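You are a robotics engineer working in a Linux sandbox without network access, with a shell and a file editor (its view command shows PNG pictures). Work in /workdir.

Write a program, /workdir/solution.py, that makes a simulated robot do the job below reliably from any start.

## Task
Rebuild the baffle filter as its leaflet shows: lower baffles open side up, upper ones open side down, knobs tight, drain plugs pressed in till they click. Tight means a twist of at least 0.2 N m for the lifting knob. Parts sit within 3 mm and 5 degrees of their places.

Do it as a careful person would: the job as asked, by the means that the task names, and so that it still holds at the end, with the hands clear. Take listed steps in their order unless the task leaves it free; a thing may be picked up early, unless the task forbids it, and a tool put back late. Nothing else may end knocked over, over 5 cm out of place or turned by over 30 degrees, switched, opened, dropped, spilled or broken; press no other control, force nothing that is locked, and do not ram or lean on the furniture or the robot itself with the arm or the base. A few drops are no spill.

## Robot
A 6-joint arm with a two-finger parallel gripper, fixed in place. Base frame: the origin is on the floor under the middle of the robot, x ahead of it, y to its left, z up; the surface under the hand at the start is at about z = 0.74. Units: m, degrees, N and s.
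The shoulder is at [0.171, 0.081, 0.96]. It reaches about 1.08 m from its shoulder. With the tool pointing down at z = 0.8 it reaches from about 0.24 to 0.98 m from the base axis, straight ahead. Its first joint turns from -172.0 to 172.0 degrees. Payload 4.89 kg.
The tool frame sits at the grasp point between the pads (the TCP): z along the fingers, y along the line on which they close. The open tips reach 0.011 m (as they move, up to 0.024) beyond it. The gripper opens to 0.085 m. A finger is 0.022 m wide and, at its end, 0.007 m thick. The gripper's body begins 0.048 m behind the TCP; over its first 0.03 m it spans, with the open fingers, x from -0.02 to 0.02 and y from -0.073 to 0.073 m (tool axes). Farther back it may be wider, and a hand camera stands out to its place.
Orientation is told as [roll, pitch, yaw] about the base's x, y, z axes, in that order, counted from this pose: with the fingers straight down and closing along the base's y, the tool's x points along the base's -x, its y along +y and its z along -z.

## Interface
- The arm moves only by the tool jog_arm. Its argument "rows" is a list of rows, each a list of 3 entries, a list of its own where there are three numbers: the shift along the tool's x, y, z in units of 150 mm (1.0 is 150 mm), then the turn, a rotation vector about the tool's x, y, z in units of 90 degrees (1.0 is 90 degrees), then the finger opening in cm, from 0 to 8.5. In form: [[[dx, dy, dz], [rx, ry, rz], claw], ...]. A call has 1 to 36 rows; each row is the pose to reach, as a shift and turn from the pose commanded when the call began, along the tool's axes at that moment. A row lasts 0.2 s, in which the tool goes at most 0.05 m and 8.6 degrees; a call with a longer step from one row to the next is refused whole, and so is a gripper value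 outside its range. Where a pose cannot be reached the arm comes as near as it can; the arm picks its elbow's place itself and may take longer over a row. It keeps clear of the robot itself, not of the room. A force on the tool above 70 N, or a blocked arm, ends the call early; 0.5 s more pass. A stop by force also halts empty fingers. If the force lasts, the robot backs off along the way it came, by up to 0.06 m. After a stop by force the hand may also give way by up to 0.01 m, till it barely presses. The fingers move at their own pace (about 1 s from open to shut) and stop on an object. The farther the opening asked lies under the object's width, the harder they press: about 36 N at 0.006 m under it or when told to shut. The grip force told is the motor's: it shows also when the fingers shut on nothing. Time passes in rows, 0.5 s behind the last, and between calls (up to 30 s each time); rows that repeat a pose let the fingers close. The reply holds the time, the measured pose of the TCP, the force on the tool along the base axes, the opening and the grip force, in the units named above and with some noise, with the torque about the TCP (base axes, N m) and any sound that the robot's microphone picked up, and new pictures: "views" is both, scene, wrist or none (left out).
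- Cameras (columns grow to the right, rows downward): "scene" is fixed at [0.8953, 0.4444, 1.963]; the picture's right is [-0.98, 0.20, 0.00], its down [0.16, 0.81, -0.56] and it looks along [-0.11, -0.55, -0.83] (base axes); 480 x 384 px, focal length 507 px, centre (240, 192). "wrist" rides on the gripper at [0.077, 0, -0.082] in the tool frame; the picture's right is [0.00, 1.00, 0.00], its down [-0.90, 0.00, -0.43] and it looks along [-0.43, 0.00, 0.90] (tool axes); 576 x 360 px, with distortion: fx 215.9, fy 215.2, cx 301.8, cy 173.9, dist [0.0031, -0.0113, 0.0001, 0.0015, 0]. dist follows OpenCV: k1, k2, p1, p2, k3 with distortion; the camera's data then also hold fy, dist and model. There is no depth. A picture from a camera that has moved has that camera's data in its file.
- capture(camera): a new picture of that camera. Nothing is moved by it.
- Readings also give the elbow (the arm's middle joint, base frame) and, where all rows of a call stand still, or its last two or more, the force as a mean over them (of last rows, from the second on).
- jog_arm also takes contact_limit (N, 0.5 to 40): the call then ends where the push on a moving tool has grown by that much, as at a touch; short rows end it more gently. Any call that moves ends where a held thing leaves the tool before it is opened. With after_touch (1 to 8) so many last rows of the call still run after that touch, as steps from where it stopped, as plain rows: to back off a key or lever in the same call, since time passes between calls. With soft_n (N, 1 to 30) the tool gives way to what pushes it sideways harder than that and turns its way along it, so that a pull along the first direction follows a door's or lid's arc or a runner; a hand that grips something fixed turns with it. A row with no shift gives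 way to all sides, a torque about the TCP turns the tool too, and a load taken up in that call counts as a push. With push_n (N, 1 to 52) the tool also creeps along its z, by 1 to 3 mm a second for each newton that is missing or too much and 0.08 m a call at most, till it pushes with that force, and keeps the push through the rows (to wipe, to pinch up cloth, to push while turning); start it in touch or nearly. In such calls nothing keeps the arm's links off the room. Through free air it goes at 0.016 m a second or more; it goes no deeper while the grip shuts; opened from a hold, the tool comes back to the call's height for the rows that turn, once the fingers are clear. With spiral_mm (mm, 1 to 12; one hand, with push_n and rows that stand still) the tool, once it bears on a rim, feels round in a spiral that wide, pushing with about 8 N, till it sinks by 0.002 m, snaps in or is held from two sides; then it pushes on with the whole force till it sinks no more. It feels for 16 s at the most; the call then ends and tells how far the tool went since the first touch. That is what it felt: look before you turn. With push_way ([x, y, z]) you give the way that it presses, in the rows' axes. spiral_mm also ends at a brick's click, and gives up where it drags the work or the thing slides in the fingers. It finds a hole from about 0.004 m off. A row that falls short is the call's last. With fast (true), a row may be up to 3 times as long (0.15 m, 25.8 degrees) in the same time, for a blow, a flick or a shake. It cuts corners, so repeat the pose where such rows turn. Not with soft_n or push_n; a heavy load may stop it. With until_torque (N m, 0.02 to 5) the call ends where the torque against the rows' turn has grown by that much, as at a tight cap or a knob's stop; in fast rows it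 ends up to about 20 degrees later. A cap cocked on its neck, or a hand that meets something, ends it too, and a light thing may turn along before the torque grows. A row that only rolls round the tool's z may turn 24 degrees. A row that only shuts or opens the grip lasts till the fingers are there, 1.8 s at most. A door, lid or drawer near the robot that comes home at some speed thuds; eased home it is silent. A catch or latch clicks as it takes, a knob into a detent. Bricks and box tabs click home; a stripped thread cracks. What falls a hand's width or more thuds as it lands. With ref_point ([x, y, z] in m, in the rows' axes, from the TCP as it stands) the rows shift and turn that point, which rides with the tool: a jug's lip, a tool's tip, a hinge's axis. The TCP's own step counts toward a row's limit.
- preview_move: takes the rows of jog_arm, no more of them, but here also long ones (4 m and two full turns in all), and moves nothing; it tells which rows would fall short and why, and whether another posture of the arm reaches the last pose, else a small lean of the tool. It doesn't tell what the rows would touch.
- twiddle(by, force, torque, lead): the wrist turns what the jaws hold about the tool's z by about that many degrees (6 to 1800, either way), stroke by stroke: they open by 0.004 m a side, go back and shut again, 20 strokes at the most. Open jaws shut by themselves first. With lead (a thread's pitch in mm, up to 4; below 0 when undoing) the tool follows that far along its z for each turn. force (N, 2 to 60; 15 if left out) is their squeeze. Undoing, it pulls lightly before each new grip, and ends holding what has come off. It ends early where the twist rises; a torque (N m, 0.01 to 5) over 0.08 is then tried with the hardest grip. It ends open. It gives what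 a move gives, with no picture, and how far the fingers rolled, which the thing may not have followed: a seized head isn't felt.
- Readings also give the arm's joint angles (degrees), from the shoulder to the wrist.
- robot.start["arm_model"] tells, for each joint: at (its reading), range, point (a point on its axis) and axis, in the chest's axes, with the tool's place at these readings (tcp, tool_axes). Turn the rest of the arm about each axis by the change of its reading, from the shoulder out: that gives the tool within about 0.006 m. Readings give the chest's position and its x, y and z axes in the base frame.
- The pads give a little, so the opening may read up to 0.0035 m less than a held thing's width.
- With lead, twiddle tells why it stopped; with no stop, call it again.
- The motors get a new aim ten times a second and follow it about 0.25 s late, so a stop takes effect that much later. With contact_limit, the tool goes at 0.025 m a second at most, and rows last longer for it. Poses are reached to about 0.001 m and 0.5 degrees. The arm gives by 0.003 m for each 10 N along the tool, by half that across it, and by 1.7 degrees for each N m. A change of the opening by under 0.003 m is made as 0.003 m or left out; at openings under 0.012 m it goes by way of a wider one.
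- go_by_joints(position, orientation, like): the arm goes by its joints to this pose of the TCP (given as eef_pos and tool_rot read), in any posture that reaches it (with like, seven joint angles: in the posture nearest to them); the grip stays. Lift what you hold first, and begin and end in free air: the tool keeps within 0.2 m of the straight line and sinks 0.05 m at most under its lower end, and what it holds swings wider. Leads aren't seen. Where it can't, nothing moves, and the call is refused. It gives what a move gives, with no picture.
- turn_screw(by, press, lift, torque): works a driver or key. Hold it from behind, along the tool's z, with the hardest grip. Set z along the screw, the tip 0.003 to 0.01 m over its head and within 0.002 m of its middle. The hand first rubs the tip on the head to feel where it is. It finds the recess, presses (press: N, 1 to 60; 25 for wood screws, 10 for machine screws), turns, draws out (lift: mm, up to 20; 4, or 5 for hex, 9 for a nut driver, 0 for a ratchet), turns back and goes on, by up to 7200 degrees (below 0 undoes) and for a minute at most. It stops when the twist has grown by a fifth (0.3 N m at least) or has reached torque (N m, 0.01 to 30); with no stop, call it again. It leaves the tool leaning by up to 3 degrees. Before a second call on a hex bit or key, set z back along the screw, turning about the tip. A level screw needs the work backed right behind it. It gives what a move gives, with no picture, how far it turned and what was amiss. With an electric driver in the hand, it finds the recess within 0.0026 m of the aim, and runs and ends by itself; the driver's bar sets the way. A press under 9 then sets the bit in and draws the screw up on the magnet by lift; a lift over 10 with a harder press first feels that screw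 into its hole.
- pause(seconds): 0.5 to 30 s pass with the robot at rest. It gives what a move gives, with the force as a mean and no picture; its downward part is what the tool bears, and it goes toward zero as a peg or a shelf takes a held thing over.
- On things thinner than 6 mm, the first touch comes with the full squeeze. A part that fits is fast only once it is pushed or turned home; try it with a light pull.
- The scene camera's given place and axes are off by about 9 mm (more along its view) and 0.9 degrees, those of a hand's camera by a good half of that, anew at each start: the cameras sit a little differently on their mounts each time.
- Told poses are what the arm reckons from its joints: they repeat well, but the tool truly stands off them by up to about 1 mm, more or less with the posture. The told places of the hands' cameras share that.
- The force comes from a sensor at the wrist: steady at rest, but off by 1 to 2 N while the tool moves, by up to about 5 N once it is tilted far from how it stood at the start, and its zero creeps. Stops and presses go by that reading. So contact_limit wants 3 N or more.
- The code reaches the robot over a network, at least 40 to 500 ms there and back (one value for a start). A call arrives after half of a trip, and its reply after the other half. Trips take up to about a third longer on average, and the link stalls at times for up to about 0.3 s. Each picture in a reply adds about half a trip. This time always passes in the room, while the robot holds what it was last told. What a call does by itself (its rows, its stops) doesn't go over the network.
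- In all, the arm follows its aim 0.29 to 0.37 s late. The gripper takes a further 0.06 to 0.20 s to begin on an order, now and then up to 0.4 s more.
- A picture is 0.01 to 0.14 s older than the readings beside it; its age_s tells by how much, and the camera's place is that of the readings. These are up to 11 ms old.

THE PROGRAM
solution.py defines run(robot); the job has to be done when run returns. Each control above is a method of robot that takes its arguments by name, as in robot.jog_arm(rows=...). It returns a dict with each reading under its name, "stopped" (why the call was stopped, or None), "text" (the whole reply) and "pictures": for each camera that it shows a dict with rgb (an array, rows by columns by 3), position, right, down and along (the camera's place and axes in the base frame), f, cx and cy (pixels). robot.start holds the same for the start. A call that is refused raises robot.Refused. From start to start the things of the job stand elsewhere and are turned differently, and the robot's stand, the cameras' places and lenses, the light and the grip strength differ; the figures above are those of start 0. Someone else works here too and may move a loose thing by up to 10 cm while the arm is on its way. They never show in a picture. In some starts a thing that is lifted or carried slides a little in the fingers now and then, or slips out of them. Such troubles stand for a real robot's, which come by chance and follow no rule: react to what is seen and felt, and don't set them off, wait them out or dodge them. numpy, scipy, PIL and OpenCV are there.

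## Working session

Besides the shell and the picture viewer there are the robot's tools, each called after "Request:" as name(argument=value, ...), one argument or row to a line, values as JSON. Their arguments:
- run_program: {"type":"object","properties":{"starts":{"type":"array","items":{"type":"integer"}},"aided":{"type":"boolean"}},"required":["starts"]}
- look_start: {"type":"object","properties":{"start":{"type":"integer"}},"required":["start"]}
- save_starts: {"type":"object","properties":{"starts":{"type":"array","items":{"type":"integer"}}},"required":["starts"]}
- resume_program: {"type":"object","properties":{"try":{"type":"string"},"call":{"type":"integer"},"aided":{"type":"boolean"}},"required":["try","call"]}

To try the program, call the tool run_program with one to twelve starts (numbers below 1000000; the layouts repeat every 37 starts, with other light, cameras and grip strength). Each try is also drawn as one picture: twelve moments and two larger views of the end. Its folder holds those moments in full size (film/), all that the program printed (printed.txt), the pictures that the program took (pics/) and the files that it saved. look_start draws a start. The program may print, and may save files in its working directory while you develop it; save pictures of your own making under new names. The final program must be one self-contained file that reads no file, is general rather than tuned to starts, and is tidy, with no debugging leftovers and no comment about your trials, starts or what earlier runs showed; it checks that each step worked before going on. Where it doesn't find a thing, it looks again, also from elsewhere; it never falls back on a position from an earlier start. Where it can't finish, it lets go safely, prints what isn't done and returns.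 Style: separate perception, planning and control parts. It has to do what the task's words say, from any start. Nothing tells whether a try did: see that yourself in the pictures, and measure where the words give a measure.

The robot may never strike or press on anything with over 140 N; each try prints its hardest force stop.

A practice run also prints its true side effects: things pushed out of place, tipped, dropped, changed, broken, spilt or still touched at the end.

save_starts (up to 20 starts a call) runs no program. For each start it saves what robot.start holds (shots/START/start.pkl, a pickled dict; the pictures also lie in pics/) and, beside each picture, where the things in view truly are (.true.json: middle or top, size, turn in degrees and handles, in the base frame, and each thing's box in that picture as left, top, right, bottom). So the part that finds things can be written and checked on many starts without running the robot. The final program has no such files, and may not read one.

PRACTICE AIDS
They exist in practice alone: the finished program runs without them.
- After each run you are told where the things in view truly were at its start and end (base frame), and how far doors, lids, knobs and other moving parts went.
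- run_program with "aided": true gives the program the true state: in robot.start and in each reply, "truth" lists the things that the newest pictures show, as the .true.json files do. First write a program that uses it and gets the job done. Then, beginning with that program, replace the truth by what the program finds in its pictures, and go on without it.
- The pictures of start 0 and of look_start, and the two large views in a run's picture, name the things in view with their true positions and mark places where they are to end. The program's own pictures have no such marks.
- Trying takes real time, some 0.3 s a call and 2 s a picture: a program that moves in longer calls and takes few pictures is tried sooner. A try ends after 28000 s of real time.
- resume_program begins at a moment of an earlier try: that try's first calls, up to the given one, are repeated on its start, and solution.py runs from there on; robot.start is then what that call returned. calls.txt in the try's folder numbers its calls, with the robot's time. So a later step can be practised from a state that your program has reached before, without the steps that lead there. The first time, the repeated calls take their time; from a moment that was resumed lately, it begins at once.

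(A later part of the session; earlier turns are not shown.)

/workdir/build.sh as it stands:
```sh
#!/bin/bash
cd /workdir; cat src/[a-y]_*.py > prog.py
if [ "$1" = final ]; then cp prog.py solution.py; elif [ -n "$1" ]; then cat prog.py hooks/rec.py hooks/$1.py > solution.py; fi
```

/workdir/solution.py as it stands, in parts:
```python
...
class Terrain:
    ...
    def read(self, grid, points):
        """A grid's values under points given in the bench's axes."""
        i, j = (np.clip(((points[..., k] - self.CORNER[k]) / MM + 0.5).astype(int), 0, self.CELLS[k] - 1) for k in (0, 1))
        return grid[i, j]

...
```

```bash
cd /workdir; cat src/m_control.py; sed -n 1,200p src/t_job.py
```

```text
# =====================================================================================
# Control
# =====================================================================================

class Interrupted(Exception):
    """A move ended before its goal."""


def paced(poses, stride, turn, eased=False):
    """One pose a row along a chain of poses, at a mean stride and turn for each row."""
    efforts = np.maximum(distance(poses[:-1], poses[1:]) / stride, turn_between(poses[:-1], poses[1:]) / turn)
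    marks = np.r_[0, np.cumsum(efforts + 1e-9)]
    if marks[-1] < 0.004:
        return []
    count = int(np.ceil(marks[-1]))
    shares = np.arange(1, count + 1) / count
    if eased:
        shares = shares * shares * (3 - 2 * shares)
    rows = []
    for place in np.interp(shares * marks[-1], marks, np.arange(len(poses))):
        i = min(int(place), len(poses) - 2)
        rows.append(nudged(poses[i], step_between(poses[i], poses[i + 1]) * (place - i)))
    return rows


class Arm:
    """Sends poses to the robot and keeps track of the pose last commanded."""

    GIVE = 0.4 * MM    # for each newton along the tool, at the most

    def __init__(self, robot):
        self.robot, self.reading = robot, robot.start
        self.aim, self.opening = self.tool, min(robot.start["gripper_width"], FULLY_OPEN)

    @property
    def tool(self):
        return tool_pose(self.reading)

    @property
    def width(self):
        return self.reading["gripper_width"]

    @property
    def roll(self):
        return self.reading["joint angles"][-1]

    def jog(self, rows, **options):
        """One call; rows are (shift, rotation vector, opening) from the commanded pose, in the tool's axes."""
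        table = [[[float(x) / 0.15 for x in move], [float(x) / 90 for x in turn], float(opening) * 100]
                 for move, turn, opening in rows]
        self.reading = self.robot.jog_arm(rows=table, **options)
        move, turn, self.opening = rows[-1]
        self.aim = self.aim @ make_pose(move, Rotation.from_rotvec(turn, degrees=True).as_matrix())
        if not self.reading["stopped"] and "out of reach" in self.reading["text"]:
            self.reading = {**self.reading, "stopped": "the arm fell short"}
        if self.reading["stopped"]:
            self.aim = self.tool
        return self.reading

    def follow(self, steps, picture=False, **options):
        """Go through (pose, opening) steps, a row each. Tells why it stopped early, or None."""
        steps = list(steps) + [steps[-1]] * (2 if picture else 0)
        while steps:
            rows, into_tool = [], inverse(self.aim)
            while steps and len(rows) < 36 and (not rows or turn_between(self.aim, steps[0][0]) < 150):
                pose, opening = steps.pop(0)
                local = into_tool @ pose
                rows.append((local[:3, 3], Rotation.from_matrix(local[:3, :3]).as_rotvec(degrees=True), opening))
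            views = {"views": "wrist"} if picture and not steps else {}
            if self.jog(rows, **options, **views)["stopped"]:
                return self.reading["stopped"]
        return None

    def travel(self, legs, opening=None, picture=False):
        """Go along legs through free air; the fingers change to the opening on the way."""
        opening = self.opening if opening is None else opening
        poses = [pose for leg in legs for pose in paced(leg, 0.05, 14, eased=True)] or [legs[-1][-1]]
        stop = self.follow([(pose, opening) for pose in poses], picture, fast=True)
        if stop:
            raise Interrupted(stop)
        self.true_up()

    def true_up(self):
        """In free air, draw the reckoned aim toward the measured pose; all the way if it is turned noticeably."""
        turn = 1 if turn_between(self.aim, self.tool) > 0.7 else 0.3
        self.aim = nudged(self.aim, step_between(self.aim, self.tool) * (0.8, 0.8, 0.8, turn, turn, turn))

    def line(self, poses, stride, opening=None):
        """Steps along straight lines from the commanded pose through the given ones."""
        opening = self.opening if opening is None else opening
        legs = [paced(np.stack(pair), stride, 6) for pair in zip([self.aim, *poses], poses)]
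        return [(pose, opening) for leg in legs for pose in leg] or [(poses[-1], opening)]

    def feel(self, poses, force):
        """Creep through the poses till something pushes back; tells whether it did."""
        return self.follow(self.line(poses, 5 * MM), contact_limit=force) is not None

    def lift(self, height):
        self.follow(self.line([raised(self.aim, height)], 0.02))

    def grip(self, opening):
        self.follow([(self.aim, opening)])
        return self.width

    def hold_still(self):
        """Stand still for a picture."""
        if self.follow([(self.aim, self.opening)], picture=True):
            self.follow([(self.aim, self.opening)], picture=True)

    def wind(self, to_roll, opening, advance=0.0, **options):
        """Roll the tool about its z till the last joint reads this angle. Tells why it stopped early, or None."""
        angle = to_roll - self.roll
        shares = np.linspace(0, 1, int(abs(angle) / 23.5) + 2)
        rows = [((0, 0, advance * angle / 360 * share), (0, 0, angle * share), opening) for share in shares]
        return self.jog(rows if opening != self.opening else rows[1:], **options)["stopped"]

    def twist(self, degrees):
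        """Turn the tool a little about its z; gives the torque that resists the turn."""
        self.jog([((0, 0, 0), (0, 0, degrees), self.opening)])
        return -self.tool[:3, 2] @ self.reading["torque"]

    def press(self, force, **options):
        """Press straight down with this force and ease off again."""
        still, down = [((0, 0, 0), (0, 0, 0), self.opening)], [float(x) for x in -self.tool[2, :3]]
        if not self.jog(still * 14, push_n=force, push_way=down, **options)["stopped"]:
            self.jog(still * 6, push_n=1, push_way=down)
        self.aim = self.tool

    def bear_down(self, home, force):
        """Aim so far under a pose that the arm's give presses with this force there; a snap cannot make it overshoot."""
        self.follow(self.line([raised(home, -force * self.GIVE)], 1.5 * MM))


# =====================================================================================
# Job
# =====================================================================================

class Setback(Exception):
    """A step did not work and may be tried again."""


class Blocked(Setback):
    """A part does not go into its seat."""


class NoWay(Setback):
    """The arm cannot get from where it is to where it should go."""


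class Stuck(Exception):
    """The job cannot go on."""


# Stretches of the bench (x range, y range) that the hand's camera takes in at one look.
USUAL_PLACES = [((-0.22, 0.27), (0.18, 0.48)), ((0.03, 0.2), (-0.18, 0.18)),
                ((-0.25, 0.25), (-0.42, -0.15)), ((-0.3, 0.33), (-0.6, -0.38))]
OTHER_PLACES = [((0.1, 0.35), (-0.55, -0.22)), ((-0.42, -0.15), (-0.58, -0.2)), ((-0.42, -0.15), (-0.2, 0.2)),
                ((-0.42, -0.15), (0.2, 0.58)), ((-0.2, 0.15), (0.4, 0.6)), ((0.1, 0.35), (0.22, 0.58)),
                ((-0.2, 0.08), (-0.24, 0.24))]


class Scout:
    """Takes the hand about the bench and keeps the stock up to date from what its camera sees."""

    def __init__(self, robot):
        self.robot, self.arm = robot, Arm(robot)
        self.camera, self.kinematics = WristCamera(robot.start), Kinematics(robot.start)
        self.stock = None
        self.eyes = defaultdict(list)

    def space(self, margin=1):
        return Space(self.kinematics, self.stock.terrain(), margin)

    def view(self):
        return self.camera.view(self.arm.reading)

    def travel(self, goal, opening=None, load=(), space=None, picture=False):
        width = self.arm.width if opening is None else max(opening, self.arm.width)
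        legs = (space or self.space()).route(self.arm.aim, goal, width, load)
        if legs is None:
            self.arm.lift(0.03)
            inward = unit((self.stock.frame.position - self.arm.aim[:3, 3]) * (1, 1, 0)) if self.stock else UP
            self.arm.feel([shift(*inward * 0.04) @ self.arm.aim], 10)
            raise NoWay("there is no free way")
        self.arm.travel(legs, opening, picture)

    def go(self, goal, opening=None, load=(), space=None):
        """Travel to a pose and give the view from there."""
        self.travel(goal, opening, load, space, picture=True)
        return self.view()

    def look_at(self, points, space=None, **wishes):
        """A view of the points, or None if the camera cannot get to see them."""
        space = space or self.space()
        goal = space.viewpoint(points, self.camera.lens, self.arm.aim, **wishes)
        return None if goal is None else self.go(goal, FULLY_OPEN, space=space)

    def look_over(self, place):
        """A view of a stretch of the bench, each time from another side."""
        view = self.look_at(carry(self.stock.bench, level_grid(*place)), tried=self.eyes[place])
        if view is not None:
            self.eyes[place].append(view.eye)
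        return view

    def find_bench(self):
        picture = self.robot.start["pictures"]["scene"]
        for _ in range(3):
            bench = find_bench([View(picture, told_camera(picture))], shift(0.55, 0, TABLE_HEIGHT + MAT_THICKNESS),
                               (0.7, 1.1), range(0, 180, 3))
            if bench is not None:
                return bench
            self.arm.travel([np.stack([self.arm.aim, raised(self.arm.aim, 0.05) @ shift(x=0.08)])])
            picture = self.robot.capture(camera="scene")["pictures"]["scene"]
        raise Stuck("the mat is not in sight")

    def find_frame(self, bench):
        """Look at the frame from several sides, which also shows how the camera sits. Gives its pose and the views."""
        space, views, sightings = Space(self.kinematics, Terrain(bench, [])), [], []
        over_frame = bench @ shift(x=-0.065)
        for count, side in enumerate((None, 90, 0, -90, -45, 45, 0, 90, 0, -90)):
            outline = carry(over_frame, level_grid((-0.11, 0.11), (-0.17, 0.17)))
            view = self.view() if side is None else self.look_at(outline, space, yaws=[heading(bench) + side])
            sighting = None if view is None else find_frame(view, bench)
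            if sighting is not None:
                views, sightings = [*views[-3:], view], [*sightings[-3:], sighting]
                over_frame = sighting @ spin("z", 90)
            if len(views) >= 3 and count % 3 == 0:
                frame = self.camera.calibrate(views, sightings)
                if frame is not None:
                    return frame, views
        raise Stuck("the frame is not found")

    def survey(self):
        bench = self.find_bench()
        frame, frame_views = self.find_frame(bench)
        self.stock = Stock(bench, frame)
        views = [view for view in map(self.look_over, USUAL_PLACES[::-1]) if view is not None]
        closer = find_bench(frame_views + views, bench, (0.3, 0.56), np.arange(-4, 4.1, 0.5))
        self.stock.bench = bench if closer is None else closer
        for view in sorted(views, key=lambda view: abs(carry(inverse(bench), view.eye)[1])):
            self.stock.update(view)

    def search(self, seat, near):
        """Look about, nearest places first, till a part for the seat turns up that was not known."""
        known = self.stock.suited(seat)
        for part in self.stock.loose:
            if part.kind is seat.kind:
                part.views = ()
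        x, y, _ = carry(inverse(self.stock.bench), near)
        around = ((x - 0.13, min(x + 0.13, BACK_WALL)), (max(y - 0.13, RIGHT_WALL), y + 0.13))
        places = sorted(USUAL_PLACES + OTHER_PLACES, key=lambda place: np.linalg.norm(np.mean(place, 1) - (x, y)))
        for place in [around, *places]:
            with suppress(NoWay, Interrupted):
                view = self.look_over(place)
                if view is not None:
                    self.stock.update(view)
            if any(part not in known for part in self.stock.suited(seat)):
                return

    def inspect(self, seat, near, tried=()):
        """Look whether a part lies in the seat, or astray near a point. Gives the camera's place."""
        stock, (x, y, _) = self.stock, carry(inverse(self.stock.bench), near)
        view = self.look_at(carry(stock.bench, level_grid((x - 0.11, x + 0.11), (y - 0.11, y + 0.11))), tried=tried)
        if view is None:
            return near
        if not stock.track_frame(view) and in_sight(view, stock.frame) > 0.25:
            self.refind_frame()
        if stock.track_frame(view) and stock.shows_filled([view], seat):
            stock.filled.append(seat)
        else:
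            count = stock.count(seat.kind)
            stock.update(view)
            if stock.count(seat.kind) <= count:
                stock.find_stray(seat.kind, view, near)
        return view.eye

    def retrieve(self, seat, near):
        """Find a part that was lost near a point: there from several sides, then on the frame, then anywhere."""
        count, eyes = self.stock.count(seat.kind), []
        for place in (near, near, self.stock.frame.position, near):
            eyes.append(self.inspect(seat, place, eyes))
            if self.stock.count(seat.kind) > count:
                return
        self.search(seat, near)

    def refind_frame(self, held=(), load=()):
        """Rise above the mat and look for the frame, which may have been moved."""
        space = self.space()
        for x, y in ((-0.15, 0), (-0.15, 0.1), (-0.15, -0.1), (-0.03, 0)):
            above = space.upright_at(carry(self.stock.bench, (x, y, 0.24)), self.arm.aim)
            self.arm.lift(max(above[2, 3] - self.arm.aim[2, 3], 0))
            view = self.go(above, load=load)
            if self.stock.refind_frame(view, [Thing(part.shape, view.hand.pose @ part.pose) for part in held]):
                return


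class Fitter:
    """Picks parts up and brings them to their seats."""

    TRIES = 10

    def __init__(self, scout):
        self.scout, self.arm, self.stock = scout, scout.arm, scout.stock
        self.failures, self.last_seen, self.vain_pulls = [], {}, 0
        self.counted = 0    # how many parts of the kind in work were known before the move
        self.held = self.grasp = None    # the part in the jaws, posed in the tool's axes, and how it was taken

    @property
    def load(self):
        return [carry(self.held.pose, self.held.shape.points[::5])]

    def plan(self, parts, seat):
        return next_move(self.scout.kinematics, self.stock, self.arm.aim, self.failures, parts, seat)

    def choose(self, seat):
        """The next move for a seat, with a stray part first; if no known part allows one, look for more."""
        strays = [part for part in self.stock.loose if part is self.stock.stray and part.kind is seat.kind]
        move = self.plan(strays, seat) or self.plan(self.stock.suited(seat), seat)
        if move is None:
            self.scout.search(seat, self.last_seen.get(seat.kind, self.stock.frame.position))
            move = self.plan(self.stock.suited(seat), seat)
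        if move is None:
            raise Setback(f"no {seat.kind.name} is found that the hand can take")
        self.counted = min(self.stock.count(seat.kind), seat.kind.count)
        return move

    def approach(self, move, seat):
        """Come up to the part and measure it from near by. Gives the move as it then has to be."""
        part = move.part
        for _ in range(4):
            self.last_seen[part.kind], self.grasp = part.position, move.grasp
```

```bash
cd /workdir; sed -n 200,490p src/t_job.py; cat hooks/dbg.py hooks/rec.py
```

```text
            self.last_seen[part.kind], self.grasp = part.position, move.grasp
            self.stock.update(self.scout.go(move.grasp.tool @ shift(z=-LOOK_BACK), move.grasp.opening), part)
            if part in self.stock.loose and not self.stock.well_measured(part):
                view = self.scout.look_at(carry(part.pose, part.shape.points[::20]), tried=[part.views[0].eye])
                if view is not None:
                    self.stock.update(view, part)
            if part not in self.stock.loose or part not in (*self.stock.suited(seat), self.stock.stray):
                self.failures.append(move.grasp.tool)
                raise Setback(f"the {part.kind.name} is not as it was seen")
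            move = self.plan([part], seat)
            if move is None:
                raise Setback(f"the {part.kind.name} cannot be taken")
            behind = move.grasp.tool @ shift(z=-LOOK_BACK)
            if distance(behind, self.arm.aim) < 0.03 and turn_between(behind, self.arm.aim) < 20:
                return move
        self.scout.go(behind, move.grasp.opening)
        return move

    def pick(self, move):
        arm, grasp = self.arm, move.grasp
        behind = grasp.tool @ shift(z=-LOOK_BACK)
        move.part.views = ()    # the fingers may shift it
        if grasp.opening != arm.opening or distance(behind, arm.aim) > 4 * MM:
            arm.follow(arm.line([behind], 0.02, grasp.opening))
        if arm.feel([grasp.tool @ shift(z=-LOOK_BACK / 2), grasp.tool], 5):
            if distance(arm.tool, grasp.tool) > 3 * MM:
                self.failures.append(grasp.tool)
                arm.follow(arm.line([behind], 0.02))
                raise Setback(f"the fingers met something beside the {move.part.kind.name}")
            arm.lift(0.5 * MM)
        short = (inverse(arm.tool) @ grasp.tool)[:3, 3] * (1, 0, 1)
        arm.grip(0)
        if not self.grips(grasp):
            self.failures.append(grasp.tool)
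            arm.grip(min(release_opening(arm.width), grasp.opening))
            arm.follow(arm.line([behind], 0.02))
            raise Setback(f"the jaws missed the {move.part.kind.name}")
        self.stock.loose.remove(move.part)
        self.held, self.grasp = replace(move.part, pose=shift(*short) @ grasp.held), grasp
        if self.stock.may_be_caught(move.part) and not self.lift_out():
            self.let_go()
            self.failures.append(grasp.tool)
            self.vain_pulls += 1
            raise (Setback if self.vain_pulls < 4 else Stuck)(f"the {move.part.kind.name} is stuck where it lies")

    def grips(self, grasp):
        fitting = max(grasp.width - 3.8 * MM, EMPTY) < self.arm.width < grasp.width + 2.5 * MM
        return fitting and self.arm.reading["grip_force"] > 5

    def bring(self, goal):
        """Carry the part to a tool pose and see how it sits in the jaws there. Gives the view, or None if it isn't seen."""
        view = self.scout.go(goal, load=self.load)
        pose, support = measure_held(view, self.held.kind, self.held.pose)
        if not self.grips(self.grasp) or support < 0.33:
            return None
        self.held.pose = pose
        return view

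    def lift_out(self):
        """Lift the part a little with a light pull. Tells whether it came; if it is held fast the hand goes back."""
        start = self.arm.aim
        fast = self.arm.feel([raised(start, 15 * MM)], 8) and self.grips(self.grasp)
        if fast:
            self.arm.feel([start], 12)
        return not fast

    def let_go(self):
        """Open the jaws and draw back. Gives the part where it was left and the view of it."""
        part, self.held = replace(self.held, pose=self.arm.tool @ self.held.pose, views=()), None
        self.last_seen[part.kind] = part.position
        return part, self.draw_back(release_opening(max(self.grasp.width, self.arm.width)))

    def draw_back(self, opening):
        """Open the jaws, wider if something stays caught between them, and back away. Gives the view from there."""
        arm = self.arm
        for opening in opening + np.array([0, 6, 12]) * MM:
            arm.grip(opening)
            if arm.reading["grip_force"] < 1.5:
                break
            arm.feel([raised(arm.aim, 3 * MM)], 8)
        away = [arm.aim @ shift(z=-12 * MM), arm.aim @ shift(z=-LOOK_BACK)]
        if arm.follow(arm.line(away[:1], 6 * MM) + [(pose, opening) for pose in paced(np.stack(away), 0.03, 6)], True):
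            arm.hold_still()
        arm.true_up()
        return self.scout.view()

    def set_down(self, move):
        """Put the part on a free spot and measure it there."""
        kind, place = self.held.kind, move.tool @ move.grasp.held
        self.bring(raised(move.tool, 25 * MM))
        goal = tool_for(place[None], self.held.pose, kind, move.tool)
        goal = goal if self.scout.kinematics.posture(goal, slack=1).reachable else move.tool
        self.arm.feel([raised(goal, 12 * MM), raised(goal, -4 * MM)], 4)
        part, view = self.let_go()
        self.stock.loose.append(part)
        self.stock.update(view, part)

    def line_up(self, seat, tool):
        """Hold the part over its seat and measure both. Gives the tool pose that brings it to rest there."""
        for _ in range(3):
            view = self.bring(raised(tool, seat.hover))
            if view is None:
                raise Setback(f"the {seat.kind.name} is not in the jaws as it was")
            found = self.stock.track_frame(view, [Thing(self.held.shape, view.hand.pose @ self.held.pose)])
            if not found:
                self.scout.refind_frame([self.held], self.load)
            tool = tool_for(raised(self.stock.frame.pose @ seat.poses, seat.rest), self.held.pose, seat.kind, tool)
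            released = tool if seat.kind.round else raised(tool, seat.drop + 3.5 * MM)
            if not self.scout.space(margin=0).fits(released[None], [self.grasp.width])[0]:
                raise Setback(f"the {seat.kind.name} cannot be seated as it is held")
            if found:
                return tool
        raise Setback("the frame cannot be measured")

    def lower(self, seat, tool, force):
        """Lower the part till it rests or the fingers have no more room. Tells whether it is in its seat by then."""
        arm, lowest = self.arm, -2.5 * MM
        if seat.drop:
            lowest = min(lowest + self.scout.space().shortfall(raised(tool, lowest)[None], self.grasp.width)[0], seat.drop)
        self.last_seen[seat.kind] = carry(tool, self.held.position)
        touched = arm.feel([raised(tool, seat.hover - 8 * MM), raised(tool, lowest)], force)
        if not self.grips(self.grasp):
            raise Setback(f"the {seat.kind.name} has left the jaws")
        if seat.kind.round:
            on_rim = arm.tool[2, 3] - tool[2, 3] > seat.play
            arm.press(9, **({"spiral_mm": 5} if on_rim else {}))
        is_in = arm.tool[2, 3] - tool[2, 3] < max(lowest + 2.5 * MM, seat.play)
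        if is_in and touched and not seat.kind.round:
            arm.lift(0.6 * MM)
        return is_in

    def insert(self, seat, tool):
        """Lower the part into its seat; after a miss, more firmly and a little to either side."""
        for force, aside in ((5, 0), (9, 0), (9, 0.6 * MM), (9, -0.6 * MM)):
            tool = self.line_up(seat, tool)
            beside = shift(*self.stock.frame.pose[:3, :2].sum(1) * aside) @ tool
            if self.lower(seat, beside, force) or not self.lift_out():
                return
        raise Blocked(f"the {seat.kind.name} does not go in")

    def confirm(self, shows, view, seat):
        """Whether a test of the seat holds, if not in this view then together with one from elsewhere."""
        if shows([view], seat):
            return True
        outline = carry(self.stock.frame.pose @ seat.poses[0], seat.kind.shape.points[::20])
        other = self.scout.look_at(outline, tried=[view.eye])
        return other is not None and self.stock.track_frame(other) and shows([other, view], seat)

    def place(self, move):
        """Put the part in the jaws into its seat and see that it stays there."""
        seat = move.seat
        self.insert(seat, move.tool)
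        part, view = self.let_go()
        self.stock.track_frame(view, [part])
        if not self.confirm(self.stock.shows_filled, view, seat):
            raise Setback(f"the {seat.kind.name} is not seen in its seat")
        self.stock.filled.append(seat)

    def come_over(self, seat, height, opening, roll):
        """Travel to just above the pose, fingers down, that has the fingertips this high over the seat. Gives that pose."""
        middle = carry(self.stock.frame.pose @ seat.poses[0], (0, 0, height + tip_depth(opening)))
        tools = make_pose(middle) @ spin("z", range(0, 360, 5)) @ FINGERS_DOWN
        postures = self.scout.kinematics.posture(tools)
        tool = tools[np.argmin(np.abs(postures.roll - roll) + 1000 * ~postures.reachable)]
        self.scout.travel(raised(tool, 25 * MM), opening)
        return tool

    def screw_on(self, seat):
        """Run the knob that stands on its stud down, stroke by stroke, and tighten it. Tells whether it got tight."""
        arm, width = self.arm, KNOB.shape.size[0]
        loose, tight = release_opening(width), False
        if not arm.feel([self.come_over(seat, seat.rest - BITE[KNOB], loose, -165)], 5):
            for _ in range(14):
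                stopped = arm.wind(165, width - 4.4 * MM, advance=THREAD_PITCH, until_torque=0.15)
                tight = bool(stopped) and arm.width > width - 3 * MM and self.tighten(loose)
                if tight:
                    break
                arm.wind(-165, loose)
        view = self.draw_back(loose)
        self.stock.track_frame(view)
        return tight and self.confirm(self.stock.shows_seated, view, seat)

    def tighten(self, loose):
        """Turn the knob on in small steps with a fresh, hard grip. Tells whether its twist rose to tight."""
        arm, twists = self.arm, [0]
        arm.grip(loose)
        if arm.roll > 60:
            arm.wind(60, loose)
        free = np.mean([arm.twist(0) for _ in range(2)])
        arm.grip(0)
        while arm.roll < 165 and np.mean(twists[-2:]) < TIGHT and (len(twists) < 8 or np.mean(twists[-4:]) > 0.06):
            twists.append(arm.twist(3) - free)
        return np.mean(twists[-2:]) >= TIGHT

    def press_home(self, seat):
        """Press the plug that stands in its socket with shut fingers. Tells whether it clicked down into its place."""
        arm = self.arm
        tool = self.come_over(seat, PLUG_TOP, 0, arm.roll)
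        for force in (42, 50, 50):
            if not arm.feel([raised(tool, -4 * MM)], 4):
                break
            arm.bear_down(tool, force)
            clicked, height = "heard" in arm.reading, arm.tool[2, 3] - tool[2, 3]
            arm.follow(arm.line([raised(tool, 15 * MM)], 6 * MM))
            if abs(height) < (3 * MM if clicked else 1.5 * MM):
                return True
        return False

    def make_fast(self, seat):
        """Tighten a knob or press a plug home."""
        if seat.kind.round and not (self.screw_on(seat) if seat.kind is KNOB else self.press_home(seat)):
            self.stock.filled.pop()
            raise Setback(f"the {seat.kind.name} does not get fast")

    def free_hand(self):
        """Rise, and put down whatever is still in the jaws."""
        arm = self.arm
        if self.held is not None and not self.lift_out():
            self.let_go()
        arm.lift(0.02)
        if self.held is not None and arm.grip(0) < EMPTY:
            stop, back = carry(arm.tool, self.held.position), self.last_seen[self.held.kind]
            self.last_seen[self.held.kind] = stop + (back - stop) * min(0.08 / np.linalg.norm(back - stop), 1)
            self.held = None
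        if self.held is not None:
            grasp = self.grasp._replace(tool=arm.aim, held=self.held.pose)
            move = Planner(self.scout.kinematics, self.stock, arm.aim).put_away(self.held, grasp)
            if move is None:
                raise Stuck(f"there is no room to put the {self.held.kind.name} down")
            self.set_down(move)

    def regroup(self, seat, setback):
        """After a setback: empty the hand, and find out where a part that is missed has got to."""
        if isinstance(setback, NoWay) and self.grasp is not None:
            self.failures.append(self.grasp.tool)
        self.free_hand()
        if self.stock.count(seat.kind) < self.counted:
            self.scout.retrieve(seat, self.last_seen[seat.kind])
        elif isinstance(setback, Blocked):
            self.scout.inspect(seat, (self.stock.frame.pose @ seat.poses[0])[:3, 3])
        self.counted = 0

    def fill(self, seat):
        """Go on, through setbacks, till a part sits fast in this seat."""
        setback = None
        for _ in range(self.TRIES):
            try:
                if setback is not None:
                    self.regroup(seat, setback)
                setback = None
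                if not self.stock.holds(seat):
                    move = self.approach(self.choose(seat), seat)
                    self.pick(move)
                    self.set_down(move) if move.seat is None else self.place(move)
                if self.stock.holds(seat):
                    self.counted = min(self.stock.count(seat.kind), seat.kind.count)
                    return self.make_fast(seat)
            except (Setback, Interrupted) as error:
                setback = error
                print(f"{seat.name}: {setback}")
        raise Stuck(setback or "it took too many moves")

    def review(self):
        """Stand back and look the filter over. Gives the knobs' and plugs' seats that are no longer seen filled."""
        self.arm.lift(0.04)
        view = self.scout.look_at(carry(self.stock.frame.pose, FRAME.points[::20]))
        if view is None or not self.stock.track_frame(view):
            raise Setback("the filter cannot be looked over")
        return [seat for seat in SEATS if seat.kind.round and not self.confirm(self.stock.shows_seated, view, seat)]


def run(robot):
    scout, fitter, to_do = Scout(robot), None, list(SEATS)
    try:
        scout.survey()
        fitter = Fitter(scout)
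        while to_do:
            fitter.fill(to_do[0])
            to_do.pop(0)
        to_do = fitter.review()
    except (Stuck, Setback, Interrupted, robot.Refused) as trouble:
        print(f"Stopped: {trouble}.")
        if fitter is not None:
            with suppress(Stuck, Setback, Interrupted, robot.Refused):
                fitter.free_hand()
        scout.arm.lift(0.08)
    print(f"Not done: {', '.join(seat.name for seat in to_do)}." if to_do else "The filter is rebuilt.")

# ---- development tracing ----
_run=run; _T=open('trace.txt','w'); _R=[None]
def _say(*a): print(f"{_R[0].n}/{_A[0].reading['time_s']:.0f}" if _A[0] else '',*a,file=_T,flush=True)
_A=[None]
def _wrap(owner,name,fmt):
    g=globals(); fn=getattr(owner,name) if owner else g[name]
    def w(*a,**k):
        try: r=fn(*a,**k)
        except Exception as e: _say(name,'RAISED',type(e).__name__,str(e)[:150]); raise
        try:
            t=fmt(r,*a,**k)
            if t is not None: _say(name,t)
        except Exception as e: _say(name,'fmt',repr(e))
        return r
    if owner: setattr(owner,name,w)
    else: g[name]=w
def _mm(v): return np.round(np.asarray(v)*1000,1).tolist()
def _v(v): return ','.join(f'{x:.1f}'.replace('-0.0','0').replace('0.0','0') if abs(x)<.05 else f'{x:.1f}' for x in v)
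def _d(a,b,axes=np.eye(3)):
    s=step_between(a,b); return f"d {_v(s[:3]@axes*1000)} r {_v(np.degrees(s[3:]@axes))}"
def _p(p): return f"{p.kind.name[:6]}{np.round(p.position*1000).astype(int).tolist()}/{angle_between(p.pose[:3,2],UP):.0f}"
_ai=Arm.__init__
def _init(s,r): _ai(s,r); _A[0]=s
Arm.__init__=_init
_wrap(Scout,'survey',lambda r,s:' '.join(map(_p,s.stock.loose))+f" frame {_mm(s.stock.frame.position)} {heading(s.stock.frame.pose):.2f} in bench {_mm(carry(inverse(s.stock.bench),s.stock.frame.position))}")
_wrap(Scout,'search',lambda r,s,seat,near:' '.join(map(_p,s.stock.loose)))
_wrap(Fitter,'approach',lambda m,s,mv,seat:f"{seat.name} {_p(m.part)} {'STAGE ' if m.seat is None else ''}lean {angle_between(m.grasp.tool[:3,2],-UP):.0f}>{angle_between(m.tool[:3,2],-UP):.0f} w{m.grasp.width*1000:.0f}+{(m.grasp.opening-m.grasp.width)*1000:.0f} cost {m.cost:.1f}")
_wrap(Fitter,'pick',lambda r,s,m:f"w {s.arm.width*1000:.1f} {_d(m.grasp.held,s.held.pose)}")
_wrap(None,'measure_held',lambda r,v,k,h:f"{_d(h,r[0])} s{r[1]:.2f}")
_ms=mean_support; _S=[]
def mean_support(*a,**k): r=_ms(*a,**k); _S.append(r); return r
_tf=Stock.track_frame
def _track(s,*a):
    b=s.frame.pose; r=_tf(s,*a); _say('frame',r,_d(b,s.frame.pose),np.round(_S[-2:],2)); return r
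Stock.track_frame=_track
_lk=likeness; _L=[None]
def likeness(v,p,*b): r=_lk(v,p,*b); _L[0]=(r,p); return r
_wrap(Stock,'shows_seated',lambda r,s,v,seat,h=0:f"{r} {_d(raised(s.frame.pose@seat.poses[0],h),_L[0][1].pose,s.frame.pose[:3,:3])} e{_L[0][0].edges:.2f} c{_L[0][0].colour:.2f}")
_wrap(Arm,'feel',lambda r,s,poses,f:f"{r} left {_v((poses[-1][:3,3]-s.tool[:3,3])*1000)} F {_v(s.reading['force'])}")
_wrap(Arm,'press',lambda r,s,*f,**k:f"{f} {k} {r} {(s.reading['stopped'] or '')[17:80]} z {s.tool[2,3]*1000:.1f}")
_tw=Arm.twist; _TQ=[]
def _twist(s,d): r=_tw(s,d); _TQ.append(f"{r:.2f}"+('' if d else '*')); return r
Arm.twist=_twist
def _tq(r,s,l): t=' '.join(_TQ); _TQ.clear(); return f"{r} {t}"
_wrap(Fitter,'tighten',_tq)
_wrap(Stock,'find_stray',lambda r,s,k,v,near:f"near {_mm(near)} "+(_p(s.stray) if s.stray in s.loose else 'none'))
_wrap(Scout,'inspect',lambda r,s,seat,*a:' '.join(_p(p) for p in s.stock.loose if p.kind is seat.kind))
_wrap(Fitter,"lower",lambda r,s,seat,t,f:f"{r} {_v((s.arm.tool-t)[:3,3]*1000)}")
_wrap(Fitter,'press_home',lambda r,s,seat:f"{r}")
_wrap(Arm,'wind',lambda r,s,to,op,*a,**k:(f"{s.roll:.0f}/{to:.0f} {(r or '')[:40]}" if r else None))
_wrap(Arm,'jog',lambda r,s,rows,**k:(f"heard {r['heard']}" if r.get('heard') else (r['stopped'][:120] if r['stopped'] and ('left' in r['stopped'] or not {'contact_limit','until_torque','push_n'}&set(k)) else None)))
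for _n in ('place','set_down','free_hand','insert','screw_on'): _wrap(Fitter,_n,lambda r,*a:None)
_fh=Fitter.free_hand; _N=[0]; _LIM=[9]
def _free(s):
    _N[0]+=1
    if _N[0]>_LIM[0]: raise Stuck('dev limit')
    return _fh(s)
Fitter.free_hand=_free
def run(robot):
    _R[0]=robot=_Rec(robot)
    _run(robot); _say('end')
_wrap(Arm,'bear_down',lambda r,s,h,f:f"{f} h {(s.tool[2,3]-h[2,3])*1000:.1f} F {_v(s.reading['force'])} {(s.reading['stopped'] or '')[:80]}")


# ---- development recorder ----
import pickle as _pk, time as _tm
class _Rec:
    def __init__(s,robot): s._r=robot; s.start=robot.start; s.Refused=robot.Refused; s.n=0; s.f=open('log.pkl','wb'); _pk.dump(('start',{},robot.start),s.f)
    def __getattr__(s,name):
        fn=getattr(s._r,name)
        def call(**kw):
            r=fn(**kw); s.n+=1; _pk.dump((name,kw,r),s.f); s.f.flush(); return r
        return call
```

```bash
cd /workdir; export OMP_NUM_THREADS=1 OPENBLAS_NUM_THREADS=1; ./build.sh dbg; python3 -c "import ast;ast.parse(open('solution.py').read())"
```

```text
(no output)
```

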